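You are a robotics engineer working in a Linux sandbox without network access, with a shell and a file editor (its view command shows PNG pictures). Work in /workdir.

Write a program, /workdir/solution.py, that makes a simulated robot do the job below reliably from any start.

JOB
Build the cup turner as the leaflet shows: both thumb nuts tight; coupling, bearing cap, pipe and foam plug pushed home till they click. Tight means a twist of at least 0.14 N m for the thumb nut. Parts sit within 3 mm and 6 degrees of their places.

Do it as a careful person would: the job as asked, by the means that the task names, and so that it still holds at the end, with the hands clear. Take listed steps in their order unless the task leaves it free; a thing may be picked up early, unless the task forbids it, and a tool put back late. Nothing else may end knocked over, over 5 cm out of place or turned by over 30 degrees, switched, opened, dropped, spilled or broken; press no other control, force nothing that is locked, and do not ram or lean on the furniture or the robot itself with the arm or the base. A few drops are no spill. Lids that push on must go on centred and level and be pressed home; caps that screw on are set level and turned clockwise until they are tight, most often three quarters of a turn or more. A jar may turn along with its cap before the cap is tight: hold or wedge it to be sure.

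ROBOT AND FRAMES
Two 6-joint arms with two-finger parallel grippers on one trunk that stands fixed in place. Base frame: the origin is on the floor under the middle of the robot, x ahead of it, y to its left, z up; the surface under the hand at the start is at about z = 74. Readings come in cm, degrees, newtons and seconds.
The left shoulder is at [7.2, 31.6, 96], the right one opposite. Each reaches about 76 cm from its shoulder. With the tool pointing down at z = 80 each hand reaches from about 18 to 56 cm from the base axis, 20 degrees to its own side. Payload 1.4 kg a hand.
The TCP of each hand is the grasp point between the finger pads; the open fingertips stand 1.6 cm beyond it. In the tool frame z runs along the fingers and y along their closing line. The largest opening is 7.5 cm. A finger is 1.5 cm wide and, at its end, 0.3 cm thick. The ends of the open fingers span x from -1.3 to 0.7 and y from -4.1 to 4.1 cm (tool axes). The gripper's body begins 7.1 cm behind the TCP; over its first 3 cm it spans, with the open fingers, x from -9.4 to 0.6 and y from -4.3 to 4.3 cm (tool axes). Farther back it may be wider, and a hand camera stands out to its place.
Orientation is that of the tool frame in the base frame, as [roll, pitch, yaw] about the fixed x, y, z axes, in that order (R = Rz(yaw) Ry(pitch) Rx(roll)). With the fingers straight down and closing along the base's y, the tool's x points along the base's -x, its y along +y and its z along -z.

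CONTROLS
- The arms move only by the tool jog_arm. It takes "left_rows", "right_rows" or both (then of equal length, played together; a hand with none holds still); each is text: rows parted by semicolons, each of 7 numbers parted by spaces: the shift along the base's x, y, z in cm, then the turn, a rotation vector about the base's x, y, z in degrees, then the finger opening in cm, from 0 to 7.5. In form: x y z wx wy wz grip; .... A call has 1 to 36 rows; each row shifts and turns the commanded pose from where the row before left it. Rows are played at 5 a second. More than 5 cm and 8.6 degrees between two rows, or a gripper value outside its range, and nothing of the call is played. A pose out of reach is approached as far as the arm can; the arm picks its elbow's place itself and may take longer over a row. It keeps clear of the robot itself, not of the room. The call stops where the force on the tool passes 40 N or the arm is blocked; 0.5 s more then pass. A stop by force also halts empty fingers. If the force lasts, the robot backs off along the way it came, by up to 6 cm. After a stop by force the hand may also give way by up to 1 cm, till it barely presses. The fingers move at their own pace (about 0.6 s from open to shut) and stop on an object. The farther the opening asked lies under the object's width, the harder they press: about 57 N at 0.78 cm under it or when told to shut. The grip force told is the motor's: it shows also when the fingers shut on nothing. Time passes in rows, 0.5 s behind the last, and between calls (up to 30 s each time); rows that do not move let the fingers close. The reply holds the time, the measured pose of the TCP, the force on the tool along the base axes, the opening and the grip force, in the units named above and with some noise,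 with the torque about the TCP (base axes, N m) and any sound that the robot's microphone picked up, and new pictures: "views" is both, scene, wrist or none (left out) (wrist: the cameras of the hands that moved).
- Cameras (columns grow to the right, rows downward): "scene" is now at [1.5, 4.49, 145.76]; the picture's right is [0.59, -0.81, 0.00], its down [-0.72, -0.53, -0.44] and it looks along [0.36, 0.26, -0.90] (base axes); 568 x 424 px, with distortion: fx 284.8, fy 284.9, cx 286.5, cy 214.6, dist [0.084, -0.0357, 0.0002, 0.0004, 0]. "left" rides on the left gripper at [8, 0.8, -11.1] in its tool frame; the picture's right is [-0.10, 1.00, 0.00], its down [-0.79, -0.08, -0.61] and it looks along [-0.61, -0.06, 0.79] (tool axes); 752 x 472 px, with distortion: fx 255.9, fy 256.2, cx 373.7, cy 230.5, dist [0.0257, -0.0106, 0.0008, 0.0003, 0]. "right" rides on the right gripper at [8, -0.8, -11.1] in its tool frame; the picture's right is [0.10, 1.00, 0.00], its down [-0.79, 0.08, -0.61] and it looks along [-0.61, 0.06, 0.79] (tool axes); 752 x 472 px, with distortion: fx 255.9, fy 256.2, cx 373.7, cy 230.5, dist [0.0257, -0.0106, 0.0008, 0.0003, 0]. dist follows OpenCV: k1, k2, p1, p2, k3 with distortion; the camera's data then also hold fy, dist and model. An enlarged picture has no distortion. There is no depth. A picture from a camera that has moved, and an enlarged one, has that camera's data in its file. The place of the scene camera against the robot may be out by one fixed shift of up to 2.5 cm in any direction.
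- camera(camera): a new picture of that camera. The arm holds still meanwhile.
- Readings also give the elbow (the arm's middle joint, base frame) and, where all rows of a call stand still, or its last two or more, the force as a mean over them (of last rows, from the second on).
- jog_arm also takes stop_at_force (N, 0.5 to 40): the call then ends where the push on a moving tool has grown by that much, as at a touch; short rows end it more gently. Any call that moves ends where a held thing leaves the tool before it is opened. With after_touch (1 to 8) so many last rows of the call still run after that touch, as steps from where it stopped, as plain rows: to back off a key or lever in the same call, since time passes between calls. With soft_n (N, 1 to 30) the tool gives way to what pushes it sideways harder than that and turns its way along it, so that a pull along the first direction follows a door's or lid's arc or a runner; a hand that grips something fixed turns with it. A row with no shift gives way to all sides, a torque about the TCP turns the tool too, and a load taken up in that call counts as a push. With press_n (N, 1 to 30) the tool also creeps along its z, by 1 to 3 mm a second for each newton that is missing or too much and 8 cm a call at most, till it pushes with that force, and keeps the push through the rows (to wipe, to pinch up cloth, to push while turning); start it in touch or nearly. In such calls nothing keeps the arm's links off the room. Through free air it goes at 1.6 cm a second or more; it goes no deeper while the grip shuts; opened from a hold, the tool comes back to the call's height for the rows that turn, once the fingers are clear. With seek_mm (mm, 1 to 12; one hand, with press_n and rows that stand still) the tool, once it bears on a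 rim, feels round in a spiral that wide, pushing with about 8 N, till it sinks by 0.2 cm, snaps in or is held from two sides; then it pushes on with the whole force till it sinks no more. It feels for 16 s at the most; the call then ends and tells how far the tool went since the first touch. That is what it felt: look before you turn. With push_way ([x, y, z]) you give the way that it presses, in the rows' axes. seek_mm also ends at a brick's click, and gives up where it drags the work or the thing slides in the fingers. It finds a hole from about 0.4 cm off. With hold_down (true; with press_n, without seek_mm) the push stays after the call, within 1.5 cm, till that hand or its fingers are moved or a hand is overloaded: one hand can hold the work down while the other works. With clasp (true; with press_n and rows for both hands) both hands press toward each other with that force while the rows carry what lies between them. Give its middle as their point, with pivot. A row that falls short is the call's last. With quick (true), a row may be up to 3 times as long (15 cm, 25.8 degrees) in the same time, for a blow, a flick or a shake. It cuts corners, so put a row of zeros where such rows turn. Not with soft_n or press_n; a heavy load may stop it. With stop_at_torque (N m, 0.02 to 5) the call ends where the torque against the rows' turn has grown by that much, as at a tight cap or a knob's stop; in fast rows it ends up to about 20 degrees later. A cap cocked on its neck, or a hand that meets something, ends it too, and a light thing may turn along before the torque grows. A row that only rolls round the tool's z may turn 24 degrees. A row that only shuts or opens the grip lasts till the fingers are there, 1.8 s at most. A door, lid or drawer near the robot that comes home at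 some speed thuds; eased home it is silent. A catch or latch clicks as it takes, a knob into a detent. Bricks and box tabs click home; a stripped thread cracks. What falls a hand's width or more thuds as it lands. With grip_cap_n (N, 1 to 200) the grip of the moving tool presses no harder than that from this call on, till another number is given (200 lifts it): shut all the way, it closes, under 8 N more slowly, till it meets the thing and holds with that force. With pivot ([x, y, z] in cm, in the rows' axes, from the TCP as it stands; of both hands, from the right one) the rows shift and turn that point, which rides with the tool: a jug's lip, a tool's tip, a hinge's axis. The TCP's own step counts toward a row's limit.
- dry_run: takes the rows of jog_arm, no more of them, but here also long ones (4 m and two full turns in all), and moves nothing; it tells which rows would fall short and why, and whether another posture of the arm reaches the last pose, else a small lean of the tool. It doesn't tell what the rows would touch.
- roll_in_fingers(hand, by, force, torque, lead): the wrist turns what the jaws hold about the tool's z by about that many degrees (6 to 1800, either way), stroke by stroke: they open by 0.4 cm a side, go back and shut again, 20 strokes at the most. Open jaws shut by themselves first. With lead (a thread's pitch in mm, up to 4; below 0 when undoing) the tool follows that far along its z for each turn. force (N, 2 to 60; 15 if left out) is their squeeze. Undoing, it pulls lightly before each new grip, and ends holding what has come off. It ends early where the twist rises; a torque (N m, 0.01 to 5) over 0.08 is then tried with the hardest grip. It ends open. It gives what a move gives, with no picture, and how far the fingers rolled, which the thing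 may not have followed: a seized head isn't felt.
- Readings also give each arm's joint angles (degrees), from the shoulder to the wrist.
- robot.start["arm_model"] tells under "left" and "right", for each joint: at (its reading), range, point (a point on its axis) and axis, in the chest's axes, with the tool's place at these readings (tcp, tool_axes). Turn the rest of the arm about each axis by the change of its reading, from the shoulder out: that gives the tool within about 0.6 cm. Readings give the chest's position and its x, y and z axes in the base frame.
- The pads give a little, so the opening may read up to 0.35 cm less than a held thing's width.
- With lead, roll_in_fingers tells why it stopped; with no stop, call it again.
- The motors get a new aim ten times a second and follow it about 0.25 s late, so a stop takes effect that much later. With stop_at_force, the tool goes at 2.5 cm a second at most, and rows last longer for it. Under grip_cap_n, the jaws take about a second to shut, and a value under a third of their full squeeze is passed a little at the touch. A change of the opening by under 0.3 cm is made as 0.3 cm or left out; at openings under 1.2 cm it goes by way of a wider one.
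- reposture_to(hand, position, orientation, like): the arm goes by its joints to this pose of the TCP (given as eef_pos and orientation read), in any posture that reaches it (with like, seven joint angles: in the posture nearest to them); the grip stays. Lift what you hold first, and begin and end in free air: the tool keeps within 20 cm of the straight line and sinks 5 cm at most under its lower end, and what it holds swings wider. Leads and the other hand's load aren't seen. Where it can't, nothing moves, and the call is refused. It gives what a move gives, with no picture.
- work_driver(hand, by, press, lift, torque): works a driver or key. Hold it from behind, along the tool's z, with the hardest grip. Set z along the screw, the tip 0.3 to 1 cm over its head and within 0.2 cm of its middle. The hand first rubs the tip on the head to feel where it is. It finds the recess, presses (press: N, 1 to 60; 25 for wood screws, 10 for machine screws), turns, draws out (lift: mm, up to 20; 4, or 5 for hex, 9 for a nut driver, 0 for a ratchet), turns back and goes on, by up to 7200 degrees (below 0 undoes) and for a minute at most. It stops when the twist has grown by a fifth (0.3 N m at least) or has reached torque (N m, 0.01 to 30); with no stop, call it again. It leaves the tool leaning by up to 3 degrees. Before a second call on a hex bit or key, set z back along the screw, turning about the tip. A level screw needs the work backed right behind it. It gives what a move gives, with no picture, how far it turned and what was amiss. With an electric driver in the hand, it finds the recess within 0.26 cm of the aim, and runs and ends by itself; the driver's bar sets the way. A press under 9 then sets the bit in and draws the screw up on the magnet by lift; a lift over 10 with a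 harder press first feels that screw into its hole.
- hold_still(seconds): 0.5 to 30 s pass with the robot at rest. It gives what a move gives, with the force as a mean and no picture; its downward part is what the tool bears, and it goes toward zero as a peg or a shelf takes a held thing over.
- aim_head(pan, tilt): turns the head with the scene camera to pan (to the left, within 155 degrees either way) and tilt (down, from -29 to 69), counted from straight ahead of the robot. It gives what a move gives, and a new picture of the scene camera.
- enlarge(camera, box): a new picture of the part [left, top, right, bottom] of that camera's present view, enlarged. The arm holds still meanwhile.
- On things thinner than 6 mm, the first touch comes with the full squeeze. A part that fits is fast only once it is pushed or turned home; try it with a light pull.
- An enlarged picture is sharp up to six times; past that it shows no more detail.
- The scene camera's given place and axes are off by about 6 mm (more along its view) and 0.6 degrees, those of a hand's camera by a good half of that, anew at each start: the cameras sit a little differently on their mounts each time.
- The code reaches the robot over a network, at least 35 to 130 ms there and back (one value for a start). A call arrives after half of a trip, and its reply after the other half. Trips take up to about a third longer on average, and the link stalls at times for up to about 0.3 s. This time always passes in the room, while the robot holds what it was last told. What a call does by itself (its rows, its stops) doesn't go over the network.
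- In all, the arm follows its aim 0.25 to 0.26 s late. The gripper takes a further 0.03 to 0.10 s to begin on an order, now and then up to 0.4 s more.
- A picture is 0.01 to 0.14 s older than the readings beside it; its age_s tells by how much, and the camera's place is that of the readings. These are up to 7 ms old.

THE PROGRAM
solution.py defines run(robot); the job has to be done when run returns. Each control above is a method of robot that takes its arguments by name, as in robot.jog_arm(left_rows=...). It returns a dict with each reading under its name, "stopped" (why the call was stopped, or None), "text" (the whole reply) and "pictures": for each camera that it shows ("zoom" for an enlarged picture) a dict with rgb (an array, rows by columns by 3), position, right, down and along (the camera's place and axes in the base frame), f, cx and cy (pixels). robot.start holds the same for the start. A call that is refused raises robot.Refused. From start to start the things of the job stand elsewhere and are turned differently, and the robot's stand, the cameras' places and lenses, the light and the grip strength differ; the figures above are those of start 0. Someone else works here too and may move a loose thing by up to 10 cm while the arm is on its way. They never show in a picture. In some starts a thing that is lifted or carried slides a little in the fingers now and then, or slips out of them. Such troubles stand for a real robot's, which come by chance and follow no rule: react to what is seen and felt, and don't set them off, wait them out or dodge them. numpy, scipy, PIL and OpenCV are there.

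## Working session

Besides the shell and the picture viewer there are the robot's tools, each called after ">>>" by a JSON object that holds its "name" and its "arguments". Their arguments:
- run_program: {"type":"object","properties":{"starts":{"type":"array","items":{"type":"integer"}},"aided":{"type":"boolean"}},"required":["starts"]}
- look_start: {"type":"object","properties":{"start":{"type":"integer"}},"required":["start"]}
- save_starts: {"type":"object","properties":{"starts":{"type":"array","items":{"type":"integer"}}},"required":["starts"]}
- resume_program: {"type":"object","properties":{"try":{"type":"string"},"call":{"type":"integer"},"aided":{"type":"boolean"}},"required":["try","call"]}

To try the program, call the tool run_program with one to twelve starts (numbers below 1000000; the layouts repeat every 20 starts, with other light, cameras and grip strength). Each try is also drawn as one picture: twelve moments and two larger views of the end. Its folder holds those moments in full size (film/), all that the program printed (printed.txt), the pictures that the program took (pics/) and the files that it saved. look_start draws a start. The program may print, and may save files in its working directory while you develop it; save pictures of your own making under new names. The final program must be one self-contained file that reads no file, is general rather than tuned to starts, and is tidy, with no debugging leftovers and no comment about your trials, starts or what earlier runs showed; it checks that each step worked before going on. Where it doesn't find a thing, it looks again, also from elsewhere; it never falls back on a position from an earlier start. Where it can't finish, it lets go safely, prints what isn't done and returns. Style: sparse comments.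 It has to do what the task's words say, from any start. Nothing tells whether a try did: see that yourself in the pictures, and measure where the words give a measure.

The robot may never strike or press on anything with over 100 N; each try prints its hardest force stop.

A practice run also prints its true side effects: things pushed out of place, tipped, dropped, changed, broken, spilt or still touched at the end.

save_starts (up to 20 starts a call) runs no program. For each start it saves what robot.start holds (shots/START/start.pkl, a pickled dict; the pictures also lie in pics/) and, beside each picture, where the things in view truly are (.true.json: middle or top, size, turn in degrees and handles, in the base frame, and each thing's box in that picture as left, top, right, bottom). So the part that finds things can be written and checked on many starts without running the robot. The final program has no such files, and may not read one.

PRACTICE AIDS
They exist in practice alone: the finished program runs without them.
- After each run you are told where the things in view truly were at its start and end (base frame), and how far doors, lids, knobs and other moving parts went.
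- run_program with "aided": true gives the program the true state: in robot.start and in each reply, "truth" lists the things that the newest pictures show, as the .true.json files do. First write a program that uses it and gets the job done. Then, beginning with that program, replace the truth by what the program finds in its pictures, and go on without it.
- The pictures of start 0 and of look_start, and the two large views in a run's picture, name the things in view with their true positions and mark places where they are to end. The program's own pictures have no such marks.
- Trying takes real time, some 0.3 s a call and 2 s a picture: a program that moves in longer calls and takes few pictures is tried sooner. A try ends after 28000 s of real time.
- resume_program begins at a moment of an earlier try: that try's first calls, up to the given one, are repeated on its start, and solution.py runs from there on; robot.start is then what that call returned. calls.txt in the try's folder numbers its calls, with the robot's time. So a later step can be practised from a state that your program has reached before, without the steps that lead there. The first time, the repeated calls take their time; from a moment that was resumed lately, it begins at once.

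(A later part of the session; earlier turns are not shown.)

```bash
cd /workdir; cut -c1-200 runs/041_start16/log.txt | awk '/^\[19[3-9] /,/^\[263 /' | cut -c1-170; cut -c1-250 runs/041_start16/log.txt | awk '/^\[479 /,0' | grep -v '^  ' | head -60
```

```text
[193 397s]   pic46 left x1.0 0.3s base:0.62/116(0.26) leaflet:0.85/27(0.29) B1:0.74/101(0.19) PU:0.66/53(0.24) MU:0.67/102(0.22) motor:0.55/54(0.18) bar:0.59/21(0.16) n1:
[195 399s]   pic47 left x4.6 1.4s L:0.66/258 B1:0.26/39(0.05) n1:0.64/241(0.08)
[199 408s] gripped first nut 2.20 2.07 [-0.   -0.03  0.02 -0.08  0.02 -0.1 ]
[200 409s] ways first nut target (1 0) ((1.67 left False))
[202 415s]   pic48 left x1.0 0.5s base:0.77/109(0.12) leaflet:0.67/178(0.15) B1:0.84/138(0.22) B2:0.57/52(0.11) PU:0.66/45(0.11) MU:0.55/49(0.15) motor:0.48/36(0.12) pipe
[202 415s]   pic49 left x1.0 0.3s base:0.76/109(0.01) leaflet:0.67/176(0.01) B1:0.83/138(0.01) B2:0.59/52(0.01) PU:0.67/45(0.01) MU:0.54/48(0.01) motor:0.47/36(0.01) pipe
[202 415s] hold [-0.06 -0.01 -0.   -0.11  0.31 -0.03] 0.00
[204 417s]       again False (MU motor)
[204 417s]   pic50 left x2.9 2.4s n1:0.67/134(0.06) L:0.62/275 B1:0.67/69(0.36) PU:0.71/75(0.30) base:0.66/276(0.31) MU:0.59/153(0.28) motor:0.62/110(0.26) bar:0.77/202(0
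[208 430s] try 0 [0. 0. 0.] 1.24
[209 432s] fed 0.54 [-0.9  0.3  1.9] [ 0.13 -0.13  0.54]
[213 436s]   pic51 left x1.0 0.3s base:0.71/116(0.23) leaflet:0.68/145(0.27) B1:0.84/136(0.26) B2:0.52/54(0.26) PU:0.62/62(0.22) MU:0.44/43(0.19) motor:0.48/41(0.17) pipe
[213 436s] first nut sits [-0.04 -0.07 -0.03  0.03  0.14 -0.02]
[217 450s]   pic52 left x1.0 0.3s base:0.68/89(0.17) leaflet:0.83/125(0.16) B1:0.85/96(0.06) PU:0.70/14(0.16) MU:0.49/39(0.13) motor:0.54/51(0.12) cap:0.62/23(0.03) bar:0
[219 452s]   pic53 left x3.4 0.3s base:0.69/73(0.12) leaflet:0.89/117(0.15) B1:0.78/141(0.18) MU:0.53/116(0.14) motor:0.53/191(0.13) bar:0.62/230(0.12) n1:0.58/175(0.18) 
[225 471s] stroke 0 False [ 0.07 -0.04 -0.22  0.01  0.36 -0.01] [0.01 0.09 0.05] 2.08 12.23
[227 475s] back [ 0.06 -0.07 -0.26 -0.12  0.28  0.  ]
[229 482s] stroke 1 False [ 0.06 -0.05 -0.3  -0.05  0.41 -0.01] [0.06 0.03 0.04] 2.11 12.16
[231 487s] back [ 0.   -0.09 -0.12 -0.18  0.08  0.  ]
[233 495s] stroke 2 False [ 0.06 -0.12 -0.14  0.01  0.36 -0.01] [ 0.04 -0.01  0.05] 2.11 12.10
[235 500s] back [ 0.12 -0.08 -0.04 -0.27 -0.04  0.  ]
[236 500s]   pic54 left x3.1 0.6s base:0.74/67(0.13) leaflet:0.88/141(0.11) B1:0.69/68(0.08) MU:0.62/122(0.11) motor:0.58/190(0.08) bar:0.46/224(0.08) L:0.58/308 n1:0.61/
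[238 509s] stroke 3 False [ 0.13 -0.01 -0.04  0.32  0.07 -0.  ] [0.02 0.01 0.07] 2.09 12.02
[240 514s] back [ 0.01 -0.23  0.   -0.25 -0.14  0.  ]
[242 522s] stroke 4 False [ 0.09 -0.06 -0.04  0.12 -0.02 -0.  ] [0.01 0.12 0.09] 2.11 11.96
[244 526s] back [-0.06 -0.24 -0.02 -0.25 -0.14  0.  ]
[246 535s] stroke 5 False [ 0.08 -0.05 -0.11  0.25  0.12 -0.  ] [-0.01 -0.06  0.09] 2.08 11.90
[248 539s] back [ 0.05 -0.24 -0.07 -0.25 -0.14  0.  ]
[250 548s] stroke 6 False [ 0.09 -0.11 -0.29  0.31  0.33 -0.01] [ 0.04 -0.04  0.09] 2.11 11.83
[252 552s] back [ 0.01 -0.2  -0.09 -0.15 -0.12  0.  ]
[254 560s] stroke 7 False [ 0.14 -0.22 -0.09  0.18  0.19 -0.  ] [-0.04  0.14  0.05] 2.11 11.77
[256 564s] back [-0.1  -0.28 -0.2   0.    0.11  0.  ]
[257 564s]       again False (bar)
[257 564s]   pic55 left x3.1 3.8s L:0.58/317 leaflet:0.88/150(0.17) B1:0.64/51(0.18) base:0.77/54(0.21) MU:0.61/98(0.16) motor:0.55/197(0.14) n1:0.64/171(0.11) bar:0.60/2
[259 576s] stroke 8 False [ 0.11 -0.17 -0.25  0.09 -0.04 -0.  ] [0.07 0.12 0.06] 2.09 11.75
[261 580s] back [-0.11  0.88 -0.5   2.31  0.47  0.  ]
[262 583s] TROUBLE the fingers missed the first nut
[266 588s]   pic56 left x1.0 0.3s base:0.70/93(0.13) leaflet:0.83/125(0.16) B1:0.87/93(0.16) PU:0.68/19(0.13) MU:0.46/38(0.12) motor:0.52/51(0.10) cap:0.57/22(0.17) bar:0
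[268 590s]   pic57 left x3.4 0.5s base:0.77/93(0.09) leaflet:0.88/113(0.08) B1:0.75/118(0.04) MU:0.54/135(0.07) motor:0.52/196(0.08) bar:0.34/216(0.09) n1:0.64/172(0.09) 
[274 608s]     jog_arm stopped in row 13 (left hand): the torque grew by the amount asked; the commanded pose is now the measured one
[274 608s] stroke 0 stopped in row 13 (left hand): the torque grew by the amount asked; the commanded pose is now the measured one [ 0.03 -0.09 -0.11 -0.45  0.14  0.01] [
[276 610s] tighten -59.45 -57.94 [-0.1   0.06  0.14]
[277 610s] tighten -64.45 -62.34 [-0.07  0.04  0.15]
[278 611s] tighten -69.45 -67.15 [-0.06  0.17  0.2 ]
[279 612s] tighten -74.45 -72.24 [-0.1   0.06  0.26]
[280 613s] tighten -79.45 -76.64 [-0.03 -0.01  0.35]
[283 616s]   pic58 left x3.7 0.6s base:0.54/105(0.02) PU:0.67/70(0.02) L:0.64/162 leaflet:0.80/70(0.13) MU:0.49/81(0.08) motor:0.41/166(0.07) bar:0.64/196(0.07) n1:0.48/1
[283 616s] first nut sits [-0.03  0.    0.08  0.42 -0.77 -0.05]
[283 616s] CHECKPOINT second nut
[285 622s]   pic59 left x1.0 0.7s base:0.68/63(0.30) B1:0.71/115(0.22) B2:0.80/28(0.45) PU:0.56/84(0.29) pipe:0.51/35(0.49) foam:0.56/90(0.42) tray:0.63/33(0.33) cap:0.68
[286 622s] CHECKPOINT inspect
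[286 622s]     inspect second nut [ 0.64 -0.23 -0.73] ((56.83 0.95 B1 1 1) (19.49 0.68 B1 88 3) (4.69 0.65 B1 178 1))
[286 622s] ways second nut target (24 0) ((3.52 left False))
[288 628s]   pic60 left x1.0 0.3s base:0.66/94(0.17) leaflet:0.86/60(0.19) B1:0.78/198(0.10) cap:0.52/45(0.06) n2:0.47/46(0.11) L:0.51/132
[288 628s]       refit 1.30 0.48 45
[288 628s]       refit 4 0.50 45
[290 631s]   pic61 left x4.6 0.8s L:0.54/225 cap:0.57/64(0.08) n2:0.70/236(0.04)
[293 637s] gripped second nut 2.20 2.07 [-0.02 -0.04 -0.01  0.03  0.23 -0.14]
[294 639s] ways second nut target (1 0) ((1.49 left False))
[296 643s]   pic62 left x1.0 0.4s base:0.67/100(0.09) leaflet:0.83/129(0.12) B1:0.84/95(0.09) MU:0.45/43(0.08) motor:0.53/55(0.07) bar:0.43/72(0.07) n1:0.45/49(0.12) n2:0
[296 643s]   pic63 left x1.0 0.2s base:0.66/102(0.01) leaflet:0.84/129(0.01) B1:0.83/96(0.01) MU:0.48/43(0.02) motor:0.54/55(0.02) bar:0.44/73(0.02) n1:0.53/49(0.04) n2:0
[296 643s] hold [-0.05 -0.02  0.02 -0.04  1.38 -0.02] 0.00
[298 645s]       again False (bar n1)
[298 645s]   pic64 left x3.0 3.6s n2:0.68/136(0.08) L:0.55/251 leaflet:0.89/80(0.13) B1:0.82/184(0.11) base:0.71/70(0.10) MU:0.63/102(0.14) motor:0.57/179(0.13) bar:0.61/
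[300 654s] try 0 [0. 0. 0.] 1.21
[301 656s] fed 0.44 [-3.1  1.5  0.4] [-0.1  -0.08  0.44]
[303 663s] stroke 0 False [ 0.    0.02 -0.2   0.18  0.65 -0.01] [0.08 0.1  0.05] 2.09 12.31
[305 668s] back [ 0.14 -0.    0.08 -0.22 -0.41  0.  ]
[307 676s] stroke 1 False [ 0.04  0.    0.02  0.11  0.57 -0.01] [0.02 0.02 0.03] 2.11 12.25
[309 680s] back [ 0.11 -0.01  0.04 -0.16 -0.28  0.  ]
[311 688s] stroke 2 False [ 0.03 -0.02 -0.02 -0.01  0.29 -0.  ] [0.05 0.01 0.03] 2.09 12.18
[313 692s] back [ 0.06 -0.02 -0.02 -0.09 -0.08  0.  ]
[314 692s]   pic65 left x3.1 0.6s base:0.70/33(0.05) B1:0.81/134(0.06) L:0.60/306 MU:0.57/71(0.04) motor:0.55/167(0.03) bar:0.54/169(0.04) n1:0.57/29(0.02) n2:0.63/170(0.
[316 702s] stroke 3 False [ 0.04 -0.07  0.03  0.07  0.22 -0.  ] [-0.09 -0.06  0.07] 2.11 12.03
[318 706s] back [-0.13 -0.05 -0.01 -0.14 -0.02  0.  ]
[320 714s] stroke 4 False [ 0.   -0.07 -0.07 -0.32  0.53 -0.  ] [0.01 0.06 0.05] 2.08 11.96
[322 718s] back [-0.   -0.06 -0.11 -0.04 -0.    0.  ]
[324 726s] stroke 5 False [ 0.04 -0.02 -0.14  0.04  0.36 -0.01] [0.   0.04 0.08] 2.09 11.90
[326 730s] back [ 0.15 -0.1   0.09 -0.15 -0.52  0.  ]
[328 739s] stroke 6 False [ 0.05  0.02 -0.    0.01  0.14 -0.  ] [0.03 0.05 0.05] 2.11 11.84
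[330 744s] back [ 0.04 -0.13  0.   -0.21 -0.14  0.  ]
[332 752s] stroke 7 False [ 0.05  0.01 -0.03 -0.01  0.28 -0.  ] [-0.01  0.03  0.1 ] 2.09 11.77
[334 756s] back [ 0.03 -0.04  0.03 -0.08 -0.31  0.  ]
[335 756s]   pic66 left x3.1 0.5s base:0.71/34(0.10) B1:0.81/125(0.04) L:0.61/306 MU:0.45/75(0.06) motor:0.54/174(0.05) bar:0.55/165(0.04) n1:0.55/11(0.04) n2:0.64/171(0.
[337 766s] stroke 8 False [ 0.   -0.04 -0.07  0.01  0.26 -0.  ] [0.02 0.01 0.05] 2.11 11.75
[339 770s] back [ 0.05 -0.09 -0.06 -0.03 -0.27  0.  ]
[341 777s]     jog_arm stopped in row 12 (left hand): the torque grew by the amount asked; the commanded pose is now the measured one
[341 777s] stroke 9 stopped in row 12 (left hand): the torque grew by the amount asked; the commanded pose is now the measured one [-0.06 -0.02 -0.15 -0.31  0.26  0.01] [
[343 779s] tighten -55.54 -54.24 [-0.09 -0.1   0.11]
[344 780s] tighten -60.54 -59.03 [-0.08  0.03  0.21]
[345 781s] tighten -65.54 -63.63 [0.02 0.2  0.24]
[346 781s] tighten -70.54 -68.83 [0.02 0.13 0.13]
[347 782s] tighten -75.54 -73.52 [-0.01  0.02  0.22]
[348 783s] tighten -80.54 -78.52 [0.01 0.   0.24]
[349 784s] tighten -85.54 -83.02 [-0.07  0.05  0.2 ]
[350 784s] tighten -90.54 -88.23 [-0.02  0.04  0.26]
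[351 785s] tighten -95.54 -93.33 [-0.01  0.15  0.25]
[352 786s] tighten -100.54 -97.93 [0.01 0.08 0.3 ]
[355 788s]   pic67 left x3.5 0.4s base:0.56/106(0.12) PU:0.62/65(0.12) L:0.63/171 MU:0.71/55(0.12) motor:0.41/156(0.10) bar:0.58/183(0.09) n1:0.67/41(0.07) n2:0.60/163(0.
[355 788s] second nut sits [-0.01 -0.02 -0.01  0.11 -0.4  -0.  ]
[355 788s] CHECKPOINT coupling
[355 788s] ways coupling target (0 36) ((9.43 right False))
[359 805s]   pic68 right x1.0 0.7s leaflet:0.56/139(0.44) B1:0.83/19(0.50) B2:0.79/149(0.29) PU:0.62/25(0.37) pipe:0.53/171(0.32) foam:0.70/52(0.28) coup:0.52/79(0.30) bu
[361 807s]   pic69 right x3.6 0.5s B2:0.79/21(0.04) pipe:0.66/71(0.05) foam:0.50/108(0.05) R:0.66/251 coup:0.46/273(0.05) bush:0.67/301(0.04)
[361 807s]       refit 1.30 0.47 272
[361 807s]       refit 4 0.47 271
[365 818s] gripped coupling 2.70 2.59 [-0.04  0.1   0.02  0.15 -0.05  0.05]
[366 819s] ways coupling target (0 1) ((6.80 right False))
[368 827s]   pic70 right x1.0 0.7s leaflet:0.72/222(0.20) B1:0.72/28(0.26) PU:0.65/232(0.17) MU:0.62/38(0.17) motor:0.55/28(0.13) coup:0.51/95(0.06) bar:0.51/33(0.12) n1:
[368 827s]   pic71 right x1.0 0.3s base:0.67/138(0.01) leaflet:0.74/221(0.02) B1:0.78/28(0.03) PU:0.65/233(0.01) MU:0.63/38(0.01) motor:0.57/26(0.01) coup:0.51/95(0.02) t
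[368 827s] hold [ 0.01 -0.01 -0.08  0.2  -0.09  0.34] 0.00
[370 829s]   pic72 right x1.0 0.6s base:0.68/104(0.05) leaflet:0.74/240(0.09) B1:0.82/43(0.12) PU:0.63/250(0.04) MU:0.67/40(0.06) motor:0.65/28(0.04) coup:0.52/96(0.01) b
[374 840s] try 0 [0. 0. 0.] 1.50
[375 842s] fed 0.38 [-0.3 -2.2 -3.2] [ 0.38 -0.1   0.34]
[375 842s] touch 4.37 [ 0.14 -0.86 -0.5 ] [ 0.1  -0.49  0.87]
[377 848s]       again False (MU motor bar n1 n2)
[377 848s]   pic73 left x1.0 1.5s B1:0.80/70(0.09) L:0.55/117 leaflet:0.81/169(0.10) PU:0.78/64(0.16) base:0.73/44(0.16) MU:0.76/48(0.14) motor:0.63/58(0.62) bar:0.69/92(
[379 853s] press 5 -0.08 [-0.02  0.    0.05] [ 0.3 -3.7 -0.8] ([ 1.   2.9 -1.6] [-0.07  0.07 -0.12 -0.11  0.4   0.48])
[380 855s] press 7 0.12 [-0.02  0.01  0.08] [-2.8 -8.6 -1.7] ([1.  5.2 0. ] [-0.02  0.04 -0.15  0.06  0.22  0.53])
[381 856s] press 9 0.38 [-0.06  0.01  0.11] [-0.2 -8.3  0.3] ([ 1.2  6.2 -1.2] [-0.02 -0.02 -0.08 -0.01  0.4   0.37])
[382 858s] press 11 0.56 [-0.06  0.02  0.17] [ 0.2 -8.9  0.8] ([ 0.7  8.1 -0.5] [-0.01 -0.03 -0.23  0.03  0.57  0.41])
[383 860s]     jog_arm stopped in row 5 (right hand): the arm was blocked; the commanded pose is now the measured one
[383 860s] press 13 -0.12 [ 0.02 -0.   -0.04] [ 1.  -0.1 -0.6] ([-0.2  0.1 -0.2] [ 0.2   0.17 -0.33  0.57 -0.05  0.72])
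[384 862s]     jog_arm heard: snap | stopped in row 7 (right hand): the arm was blocked; the commanded pose is now the measured one
[384 862s] press 13 0.28 [-0.01 -0.01 -0.11] [ 0.4  1.2 -0.8] ([ 0.1 -0.2  0.1] [-0.02  0.11 -0.37  0.39  0.24  0.04])
[389 868s]   pic74 right x1.0 0.7s base:0.71/189(0.11) leaflet:0.74/289(0.17) B1:0.85/48(0.18) PU:0.55/202(0.11) MU:0.49/62(0.23) motor:0.56/52(0.35) coup:0.39/84(0.41) b
[389 868s]       refit 1.30 0.60 83
[389 868s] coupling sits [-0.02 -0.25 -0.08  4.23 -0.16  1.07]
[389 868s] CHECKPOINT bush
[389 868s] ways bush target (0 64) ((2.48 right False))
[392 881s]   pic75 right x1.0 0.3s base:0.71/79(0.10) leaflet:0.92/36(0.11) B2:0.90/97(0.07) pipe:0.51/72(0.07) foam:0.75/81(0.05) bush:0.50/51(0.15) tray:0.66/106(0.08) 
[394 883s]   pic76 right x3.9 0.7s B2:0.92/63(0.03) R:0.58/297 bush:0.67/314(0.03)
[400 896s] gripped bush 1.82 1.76 [-0.01 -0.09 -0.02 -0.06 -0.09 -0.21]
[401 898s] ways bush target (0 1) ((1.84 right False))
[403 904s]   pic77 right x1.0 0.9s base:0.60/139(0.20) leaflet:0.72/76(0.25) B1:0.78/107(0.27) B2:0.87/344(0.19) PU:0.53/127(0.18) MU:0.38/102(0.21) motor:0.46/53(0.18) p
[403 904s]       refit 1.30 0.49 73
[403 904s]       refit 4 0.55 53
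[403 904s]   pic78 right x1.0 0.3s base:0.61/139(0.01) leaflet:0.76/76(0.02) B1:0.80/107(0.01) B2:0.87/343(0.01) PU:0.58/128(0.01) MU:0.41/105(0.02) motor:0.47/52(0.01) p
[403 904s] hold [-0.03  0.01  0.01 -0.24  0.05 -0.05] 0.00
[405 909s]   pic79 right x1.0 0.7s base:0.60/171(0.06) leaflet:0.84/98(0.08) B1:0.84/107(0.08) B2:0.86/355(0.08) PU:0.60/120(0.05) MU:0.44/111(0.06) motor:0.47/53(0.06) p
[409 920s] try 0 [0. 0. 0.] 2.62
[410 922s] fed 1.46 [-3.  -4.1 -0.2] [0.05 0.01 1.46]
[411 926s] fed 0.08 [0.5 1.  2.9] [-0.01 -0.02  0.08]
[415 930s]   pic80 right x1.0 0.7s base:0.58/248(0.24) leaflet:0.84/81(0.32) B1:0.82/132(0.28) B2:0.86/299(0.18) PU:0.58/114(0.24) MU:0.48/94(0.26) motor:0.50/45(0.24) pi
[415 930s] bush sits [ 0.01  0.01 -0.02  0.24 -0.01  0.4 ]
[415 930s] CHECKPOINT bearing cap
[419 945s]       again False (bar)
[419 945s]   pic81 left x1.0 1.2s leaflet:0.81/24(0.21) B1:0.78/153(0.08) L:0.50/160 base:0.67/84(0.35) PU:0.47/11(0.33) MU:0.68/89(0.18) motor:0.69/50(0.38) bar:0.63/52(
[420 945s] CHECKPOINT inspect
[420 945s]     inspect bearing cap [ 0.68  0.   -0.73] ((56.98 1.12 B1 90 0) (53.63 1.09 B1 90 0) (49.61 1.07 B1 9 9) (46.27 1.04 B1 170 9))
[422 954s]   pic82 left x1.0 0.1s B1:0.84/156(0.08) L:0.46/160
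[423 954s] CHECKPOINT inspect
[423 954s]     inspect bearing cap [-0.34  0.59 -0.73] ((110.18 1.12 B1 88 1) (105.77 1.12 B1 90 0) (62.99 0.83 B1 7 7) (57.02 0.81 B1 172 7))
[425 960s]   pic83 left x1.0 0.5s base:0.62/89(0.09) leaflet:0.78/57(0.18) B1:0.63/255(0.16) MU:0.69/83(0.11) motor:0.66/51(0.12) cap:0.66/50(0.10) bar:0.64/48(0.16) n1:0
[426 960s]   pic84 left x6.0 0.1s cap:0.74/200(0.01) L:0.57/88
[426 960s] CHECKPOINT holes
[426 960s]     holes -0.90 45 0.26
[427 960s]   pic85 left x6.0 0.2s B1:0.69/84(0.03) cap:0.77/162(0.02) L:0.64/182
[427 960s] CHECKPOINT holes
[427 960s]     holes -0.90 47 0.14
[427 960s] ways bearing cap target (40 0) ((17.72 left True))
[429 967s]   pic86 left x1.0 0.3s leaflet:0.89/50(0.25) B1:0.63/148(0.11) cap:0.82/71(0.12) L:0.53/131
[431 968s]       again False (B1)
[431 968s]   pic87 left x2.4 1.0s L:0.54/229 B1:0.42/84(0.18) cap:0.69/179(0.24)
[435 977s] gripped bearing cap 1.40 1.33 [-0.    0.1  -0.12  0.13 -0.08 -0.03]
[436 978s] ways bearing cap target (1 0) ((14.28 left True))
[438 984s]   pic88 left x1.0 0.6s base:0.62/185(0.21) leaflet:0.88/22(0.05) B1:0.77/73(0.09) B2:0.87/59(0.19) PU:0.64/98(0.20) MU:0.71/59(0.11) motor:0.52/63(0.10) coup:0
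[438 984s] hold [-0.12  0.   -0.02  0.43 -0.39 -0.15] 0.00
[441 994s]   pic89 right x1.0 0.6s base:0.73/240(0.28) leaflet:0.70/8(0.36) B1:0.70/65(0.34) PU:0.65/88(0.28) MU:0.64/50(0.27) motor:0.58/48(0.21) coup:0.39/75(0.20) bush
[443 996s]   pic90 right x3.6 0.4s base:0.61/154(0.30) B1:0.60/172(0.47) MU:0.61/49(0.37) R:0.64/272 cap:0.68/148(0.29)
[447 1004s] gripped bearing cap 1.20 1.07 [ 0.04  0.07 -0.02 -0.22 -0.21  0.2 ]
[450 1012s] ways bearing cap target (0 1) ((3.51 right False))
[452 1019s]   pic91 right x1.0 1.0s base:0.62/179(0.34) leaflet:0.84/70(0.44) B1:0.85/121(0.53) B2:0.85/279(0.19) PU:0.54/102(0.33) MU:0.64/88(0.39) motor:0.62/48(0.32) p
[452 1019s]   pic92 right x1.0 0.4s base:0.62/179(0.02) leaflet:0.85/70(0.02) B1:0.86/122(0.01) B2:0.86/278(0.01) PU:0.59/101(0.02) MU:0.64/90(0.02) motor:0.63/48(0.03) p
[452 1019s] hold [-0.02 -0.02  0.02 -0.04  0.7   0.26] 0.00
[454 1022s]   pic93 right x1.0 0.7s base:0.62/225(0.19) leaflet:0.85/91(0.26) B1:0.86/126(0.28) B2:0.85/341(0.14) PU:0.64/83(0.19) MU:0.63/101(0.22) motor:0.61/48(0.23) p
[458 1033s] try 0 [0. 0. 0.] 1.48
[459 1036s] fed 0.94 [2.5 4.5 4.7] [-0.04 -0.06  0.94]
[460 1037s] try 1 [-0.04  0.04 -0.  ] 1.11
[461 1039s] fed 0.95 [0.1 1.9 4.6] [-0.1  -0.08  0.95]
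[462 1041s] try 2 [ 0.01 -0.08  0.  ] 1.05
[463 1043s] fed 0.91 [-0.9 -1.7  3.9] [-0.08 -0.16  0.91]
[464 1045s] try 3 [0.06 0.08 0.  ] 1.31
[465 1047s] fed 0.89 [-3.8 -6.8  0.7] [-0.04 -0.04  0.89]
[466 1049s] press 5 -0.22 [-0.09  0.1   0.  ] [1.  2.  3.8] None
[467 1050s] press 7 -0.13 [-0.2   0.16  0.  ] [ 0.6 -1.3  6.6] None
[468 1052s] press 9 -0.10 [-0.2   0.07  0.  ] [ 0.3 -0.3  6.7] None
[469 1053s] press 11 -0.04 [-0.18  0.1   0.  ] [ 1.5  2.7 11.3] None
[470 1055s] press 13 0.04 [-0.27  0.17  0.  ] [ 2.6  2.8 12.2] None
[471 1056s] press 15 0.10 [-0.32  0.16  0.  ] [ 0.3  0.8 14.3] None
[472 1058s] press 17 0.18 [-0.29 -0.02  0.  ] [-2.4 -3.4 13. ] None
[473 1060s] press 19 0.21 [-0.26 -0.03  0.  ] [-0.5 -0.2 17.5] None
[474 1061s] press 21 0.45 [-0.37 -0.11  0.  ] [-0.3  1.7 19.8] None
[475 1063s] press 23 0.54 [-0.4  -0.    0.01] [-0.7  0.1 22. ] None
[476 1064s] press 25 0.61 [-0.41  0.16  0.01] [-1.5 -2.1 23.3] None
[477 1066s] press 25 1.10 [-0.47  0.06  0.01] [-1.9 -2.2 25. ] None
[478 1068s] press 27 1.24 [-0.45  0.18  0.01] [-3.1 -4.1 25. ] None
[479 1069s]     jog_arm stopped in row 3 (right hand): the arm was blocked; the commanded pose is now the measured one
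[479 1069s] press 29 -0.20 [ 0.25  0.66 -0.  ] [0.5 0.5 1.5] None
[480 1069s]       again False (bush)
[480 1069s]   pic94 right x1.0 2.4s leaflet:0.87/61(0.22) pipe:0.55/75(0.17) cap:0.69/34(0.02) R:0.73/118 B1:0.87/133(0.24) B2:0.87/377(0.15) foam:0.69/73(0.13) n1:0.66/3
[480 1069s] hold [-0.02  0.    0.   -0.13 -0.85 -0.02] 0.00
[481 1069s]       again False (base B2 PU MU motor foam)
[481 1069s]   pic95 right x1.0 3.2s leaflet:0.88/80(0.43) B2:0.87/372(0.32) pipe:0.54/72(0.38) cap:0.65/35(0.02) R:0.74/119 B1:0.87/135(0.41) base:0.63/233(0.34) PU:0.65/
[482 1076s] press 3 0.35 [-0.23  0.44  0.  ] [0.1 0.  4.4] None
[483 1078s] press 3 0.65 [ 0.14  0.37 -0.  ] [-0.2  0.   5.2] None
[484 1079s] press 5 0.64 [ 0.15  0.43 -0.  ] [2.1 3.1 7.2] None
[485 1081s] press 7 0.77 [ 0.15  0.35 -0.  ] [-0.3  0.8  7.5] None
[486 1082s] press 9 0.82 [ 0.03  0.32 -0.  ] [-0.6  0.4 11.1] None
[487 1084s] press 11 0.89 [-0.03  0.28  0.  ] [-0.5 -0.4 12.1] None
[488 1086s] press 13 0.95 [-0.03  0.3   0.  ] [ 0.7 -0.6 13.4] None
[489 1087s] press 15 1.06 [-0.03  0.58  0.  ] [ 0.5  1.2 15.3] None
[490 1089s] press 17 1.18 [-0.07  0.46  0.  ] [ 1.1  1.9 18.2] None
[491 1090s] press 19 1.36 [-0.14  0.46  0.  ] [ 0.5  1.7 20.8] None
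[492 1092s] press 21 1.43 [-0.15  0.45  0.  ] [ 0.5  1.4 22.3] None
[493 1093s] press 23 1.49 [-0.16  0.47  0.  ] [ 0.3  1.4 24.6] None
[494 1095s] press 23 2.02 [-0.25  0.36  0.  ] [-1.3 -0.1 24.5] None
[498 1098s]   pic96 right x1.0 0.9s base:0.67/249(0.18) leaflet:0.89/81(0.22) B1:0.87/141(0.25) B2:0.87/367(0.15) PU:0.61/81(0.17) MU:0.69/104(0.20) motor:0.56/49(0.18) p
[498 1098s] hold [-0.06  0.   -0.03 -0.07 -1.11  0.11] 0.00
[499 1098s]   pic97 right x1.0 0.3s base:0.66/249(0.00) leaflet:0.88/81(0.00) B1:0.86/141(0.00) B2:0.87/368(0.00) PU:0.60/81(0.01) MU:0.69/104(0.00) motor:0.58/49(0.01) p
[500 1101s] press 5 0.60 [ 0.33  0.77 -0.  ] [-1.8 -2.7  4.1] None
[501 1103s] press 7 0.65 [ 0.25  0.59 -0.  ] [-0.5 -0.7  5.5] None
[502 1104s] press 9 0.69 [ 0.19  0.69 -0.  ] [ 1.6  4.3 10.9] None
[503 1106s] press 11 0.79 [ 0.15  0.46 -0.  ] [ 2.4  2.6 12.9] None
[504 1107s] press 13 0.81 [-0.04  0.47  0.  ] [ 2.3  2.2 13.3] None
[505 1109s] press 15 0.94 [ 0.08  0.34 -0.  ] [-0.2 -0.6 14. ] None
[506 1110s] press 17 0.97 [0.02 0.4  0.  ] [ 0.8  1.5 17.1] None
[507 1112s] press 19 1.04 [-0.05  0.44  0.  ] [ 1.   0.9 18.5] None
[508 1114s] press 21 1.28 [-0.1   0.35  0.  ] [ 0.5 -0.5 19.7] None
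[509 1115s] press 23 1.36 [-0.14  0.46  0.  ] [ 1.2  1.6 24. ] None
[510 1117s] press 23 1.70 [-0.16  0.34  0.  ] [ 0.   0.5 25.2] None
[511 1118s] press 25 1.81 [-0.15  0.35  0.  ] [ 0.6  1.4 25.2] None
[512 1120s]     jog_arm stopped in row 5 (right hand): the arm was blocked (hand on something outside); the commanded pose is now the measured one
[512 1120s] press 27 0.46 [ 0.74  1.19 -0.01] [0.7 1.3 2. ] None
[513 1123s]     jog_arm stopped in row 9 (right hand): the arm was blocked (hand on something outside); the commanded pose is now the measured one
[513 1123s] TROUBLE the bearing cap does not click
[513 1123s] solution.py", line 2544, in fit
    self.press_held(arm, thing, twin, opening)
    ~~~~~~~~~~~~~~~^^^^^^^^^^^^^^^^^^^^^^^^^^^
  File "solution.py", line 2418, in press_held
    raise Trouble(f'the {thing.name} does not click')
<run_path>.Trouble: the bearing cap does not click

During handling of the above exception, another exception occurred:

Traceback (most recent call last):
  File "solution.py", line 2758, in run
    main(robot)
    ~~~~^^^^^^^
  File "solution.py", line 2798, in main
    s.build()
    ~~~~~~~^^
  File "solution.py", line 2587, in build
    self.attempt(self.fit, self.things[name])
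    ~~~~~~~~~~~~^^^^^^^^^^^^^^^^^^^^^^^^^^^^^
  File "solution.py", line 2573, in attempt
    self.recover()
    ~~~~~~~~~~~~^^
  File "solution.py", line 2554, in recover
    self.call('hold_still', seconds=1)
    ~~~~~~~~~^^^^^^^^^^^^^^^^^^^^^^^^^
  File "solution.py", line 2686, in call
    if len(DEV.get('troubles', [])) > globals().get('MAXT', 3) or DEV['t'] > globals().get('MAXS', 2500): raise RuntimeError('dev stop')
                                                                                                          ^^^^^^^^^^^^^^^^^^^^^^^^^^^^^^
RuntimeError: dev stop

[479 1069s]     jog_arm stopped in row 3 (right hand): the arm was blocked; the commanded pose is now the measured one
[479 1069s] press 29 -0.20 [ 0.25  0.66 -0.  ] [0.5 0.5 1.5] None
[480 1069s]       again False (bush)
[480 1069s]   pic94 right x1.0 2.4s leaflet:0.87/61(0.22) pipe:0.55/75(0.17) cap:0.69/34(0.02) R:0.73/118 B1:0.87/133(0.24) B2:0.87/377(0.15) foam:0.69/73(0.13) n1:0.66/34(0.20) base:0.64/218(0.15) MU:0.65/96(0.20) motor:0.65/46(0.20) coup:0.46/64(0.
[480 1069s] hold [-0.02  0.    0.   -0.13 -0.85 -0.02] 0.00
[481 1069s]       again False (base B2 PU MU motor foam)
[481 1069s]   pic95 right x1.0 3.2s leaflet:0.88/80(0.43) B2:0.87/372(0.32) pipe:0.54/72(0.38) cap:0.65/35(0.02) R:0.74/119 B1:0.87/135(0.41) base:0.63/233(0.34) PU:0.65/76(0.32) MU:0.68/93(0.34) motor:0.57/44(0.27) foam:0.73/72(0.31) coup:0.69/63(0.
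[482 1076s] press 3 0.35 [-0.23  0.44  0.  ] [0.1 0.  4.4] None
[483 1078s] press 3 0.65 [ 0.14  0.37 -0.  ] [-0.2  0.   5.2] None
[484 1079s] press 5 0.64 [ 0.15  0.43 -0.  ] [2.1 3.1 7.2] None
[485 1081s] press 7 0.77 [ 0.15  0.35 -0.  ] [-0.3  0.8  7.5] None
[486 1082s] press 9 0.82 [ 0.03  0.32 -0.  ] [-0.6  0.4 11.1] None
[487 1084s] press 11 0.89 [-0.03  0.28  0.  ] [-0.5 -0.4 12.1] None
[488 1086s] press 13 0.95 [-0.03  0.3   0.  ] [ 0.7 -0.6 13.4] None
[489 1087s] press 15 1.06 [-0.03  0.58  0.  ] [ 0.5  1.2 15.3] None
[490 1089s] press 17 1.18 [-0.07  0.46  0.  ] [ 1.1  1.9 18.2] None
[491 1090s] press 19 1.36 [-0.14  0.46  0.  ] [ 0.5  1.7 20.8] None
[492 1092s] press 21 1.43 [-0.15  0.45  0.  ] [ 0.5  1.4 22.3] None
[493 1093s] press 23 1.49 [-0.16  0.47  0.  ] [ 0.3  1.4 24.6] None
[494 1095s] press 23 2.02 [-0.25  0.36  0.  ] [-1.3 -0.1 24.5] None
[498 1098s]   pic96 right x1.0 0.9s base:0.67/249(0.18) leaflet:0.89/81(0.22) B1:0.87/141(0.25) B2:0.87/367(0.15) PU:0.61/81(0.17) MU:0.69/104(0.20) motor:0.56/49(0.18) pipe:0.51/70(0.15) foam:0.69/43(0.13) coup:0.69/67(0.17) bush:0.64/33(0.15) tray:
[498 1098s] hold [-0.06  0.   -0.03 -0.07 -1.11  0.11] 0.00
[499 1098s]   pic97 right x1.0 0.3s base:0.66/249(0.00) leaflet:0.88/81(0.00) B1:0.86/141(0.00) B2:0.87/368(0.00) PU:0.60/81(0.01) MU:0.69/104(0.00) motor:0.58/49(0.01) pipe:0.50/70(0.00) foam:0.67/43(0.00) coup:0.69/67(0.00) bush:0.65/33(0.01) tray:
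[500 1101s] press 5 0.60 [ 0.33  0.77 -0.  ] [-1.8 -2.7  4.1] None
[501 1103s] press 7 0.65 [ 0.25  0.59 -0.  ] [-0.5 -0.7  5.5] None
[502 1104s] press 9 0.69 [ 0.19  0.69 -0.  ] [ 1.6  4.3 10.9] None
[503 1106s] press 11 0.79 [ 0.15  0.46 -0.  ] [ 2.4  2.6 12.9] None
[504 1107s] press 13 0.81 [-0.04  0.47  0.  ] [ 2.3  2.2 13.3] None
[505 1109s] press 15 0.94 [ 0.08  0.34 -0.  ] [-0.2 -0.6 14. ] None
[506 1110s] press 17 0.97 [0.02 0.4  0.  ] [ 0.8  1.5 17.1] None
[507 1112s] press 19 1.04 [-0.05  0.44  0.  ] [ 1.   0.9 18.5] None
[508 1114s] press 21 1.28 [-0.1   0.35  0.  ] [ 0.5 -0.5 19.7] None
[509 1115s] press 23 1.36 [-0.14  0.46  0.  ] [ 1.2  1.6 24. ] None
[510 1117s] press 23 1.70 [-0.16  0.34  0.  ] [ 0.   0.5 25.2] None
[511 1118s] press 25 1.81 [-0.15  0.35  0.  ] [ 0.6  1.4 25.2] None
[512 1120s]     jog_arm stopped in row 5 (right hand): the arm was blocked (hand on something outside); the commanded pose is now the measured one
[512 1120s] press 27 0.46 [ 0.74  1.19 -0.01] [0.7 1.3 2. ] None
[513 1123s]     jog_arm stopped in row 9 (right hand): the arm was blocked (hand on something outside); the commanded pose is now the measured one
[513 1123s] TROUBLE the bearing cap does not click
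[513 1123s] solution.py", line 2544, in fit
<run_path>.Trouble: the bearing cap does not click

During handling of the above exception, another exception occurred:

Traceback (most recent call last):
RuntimeError: dev stop
```

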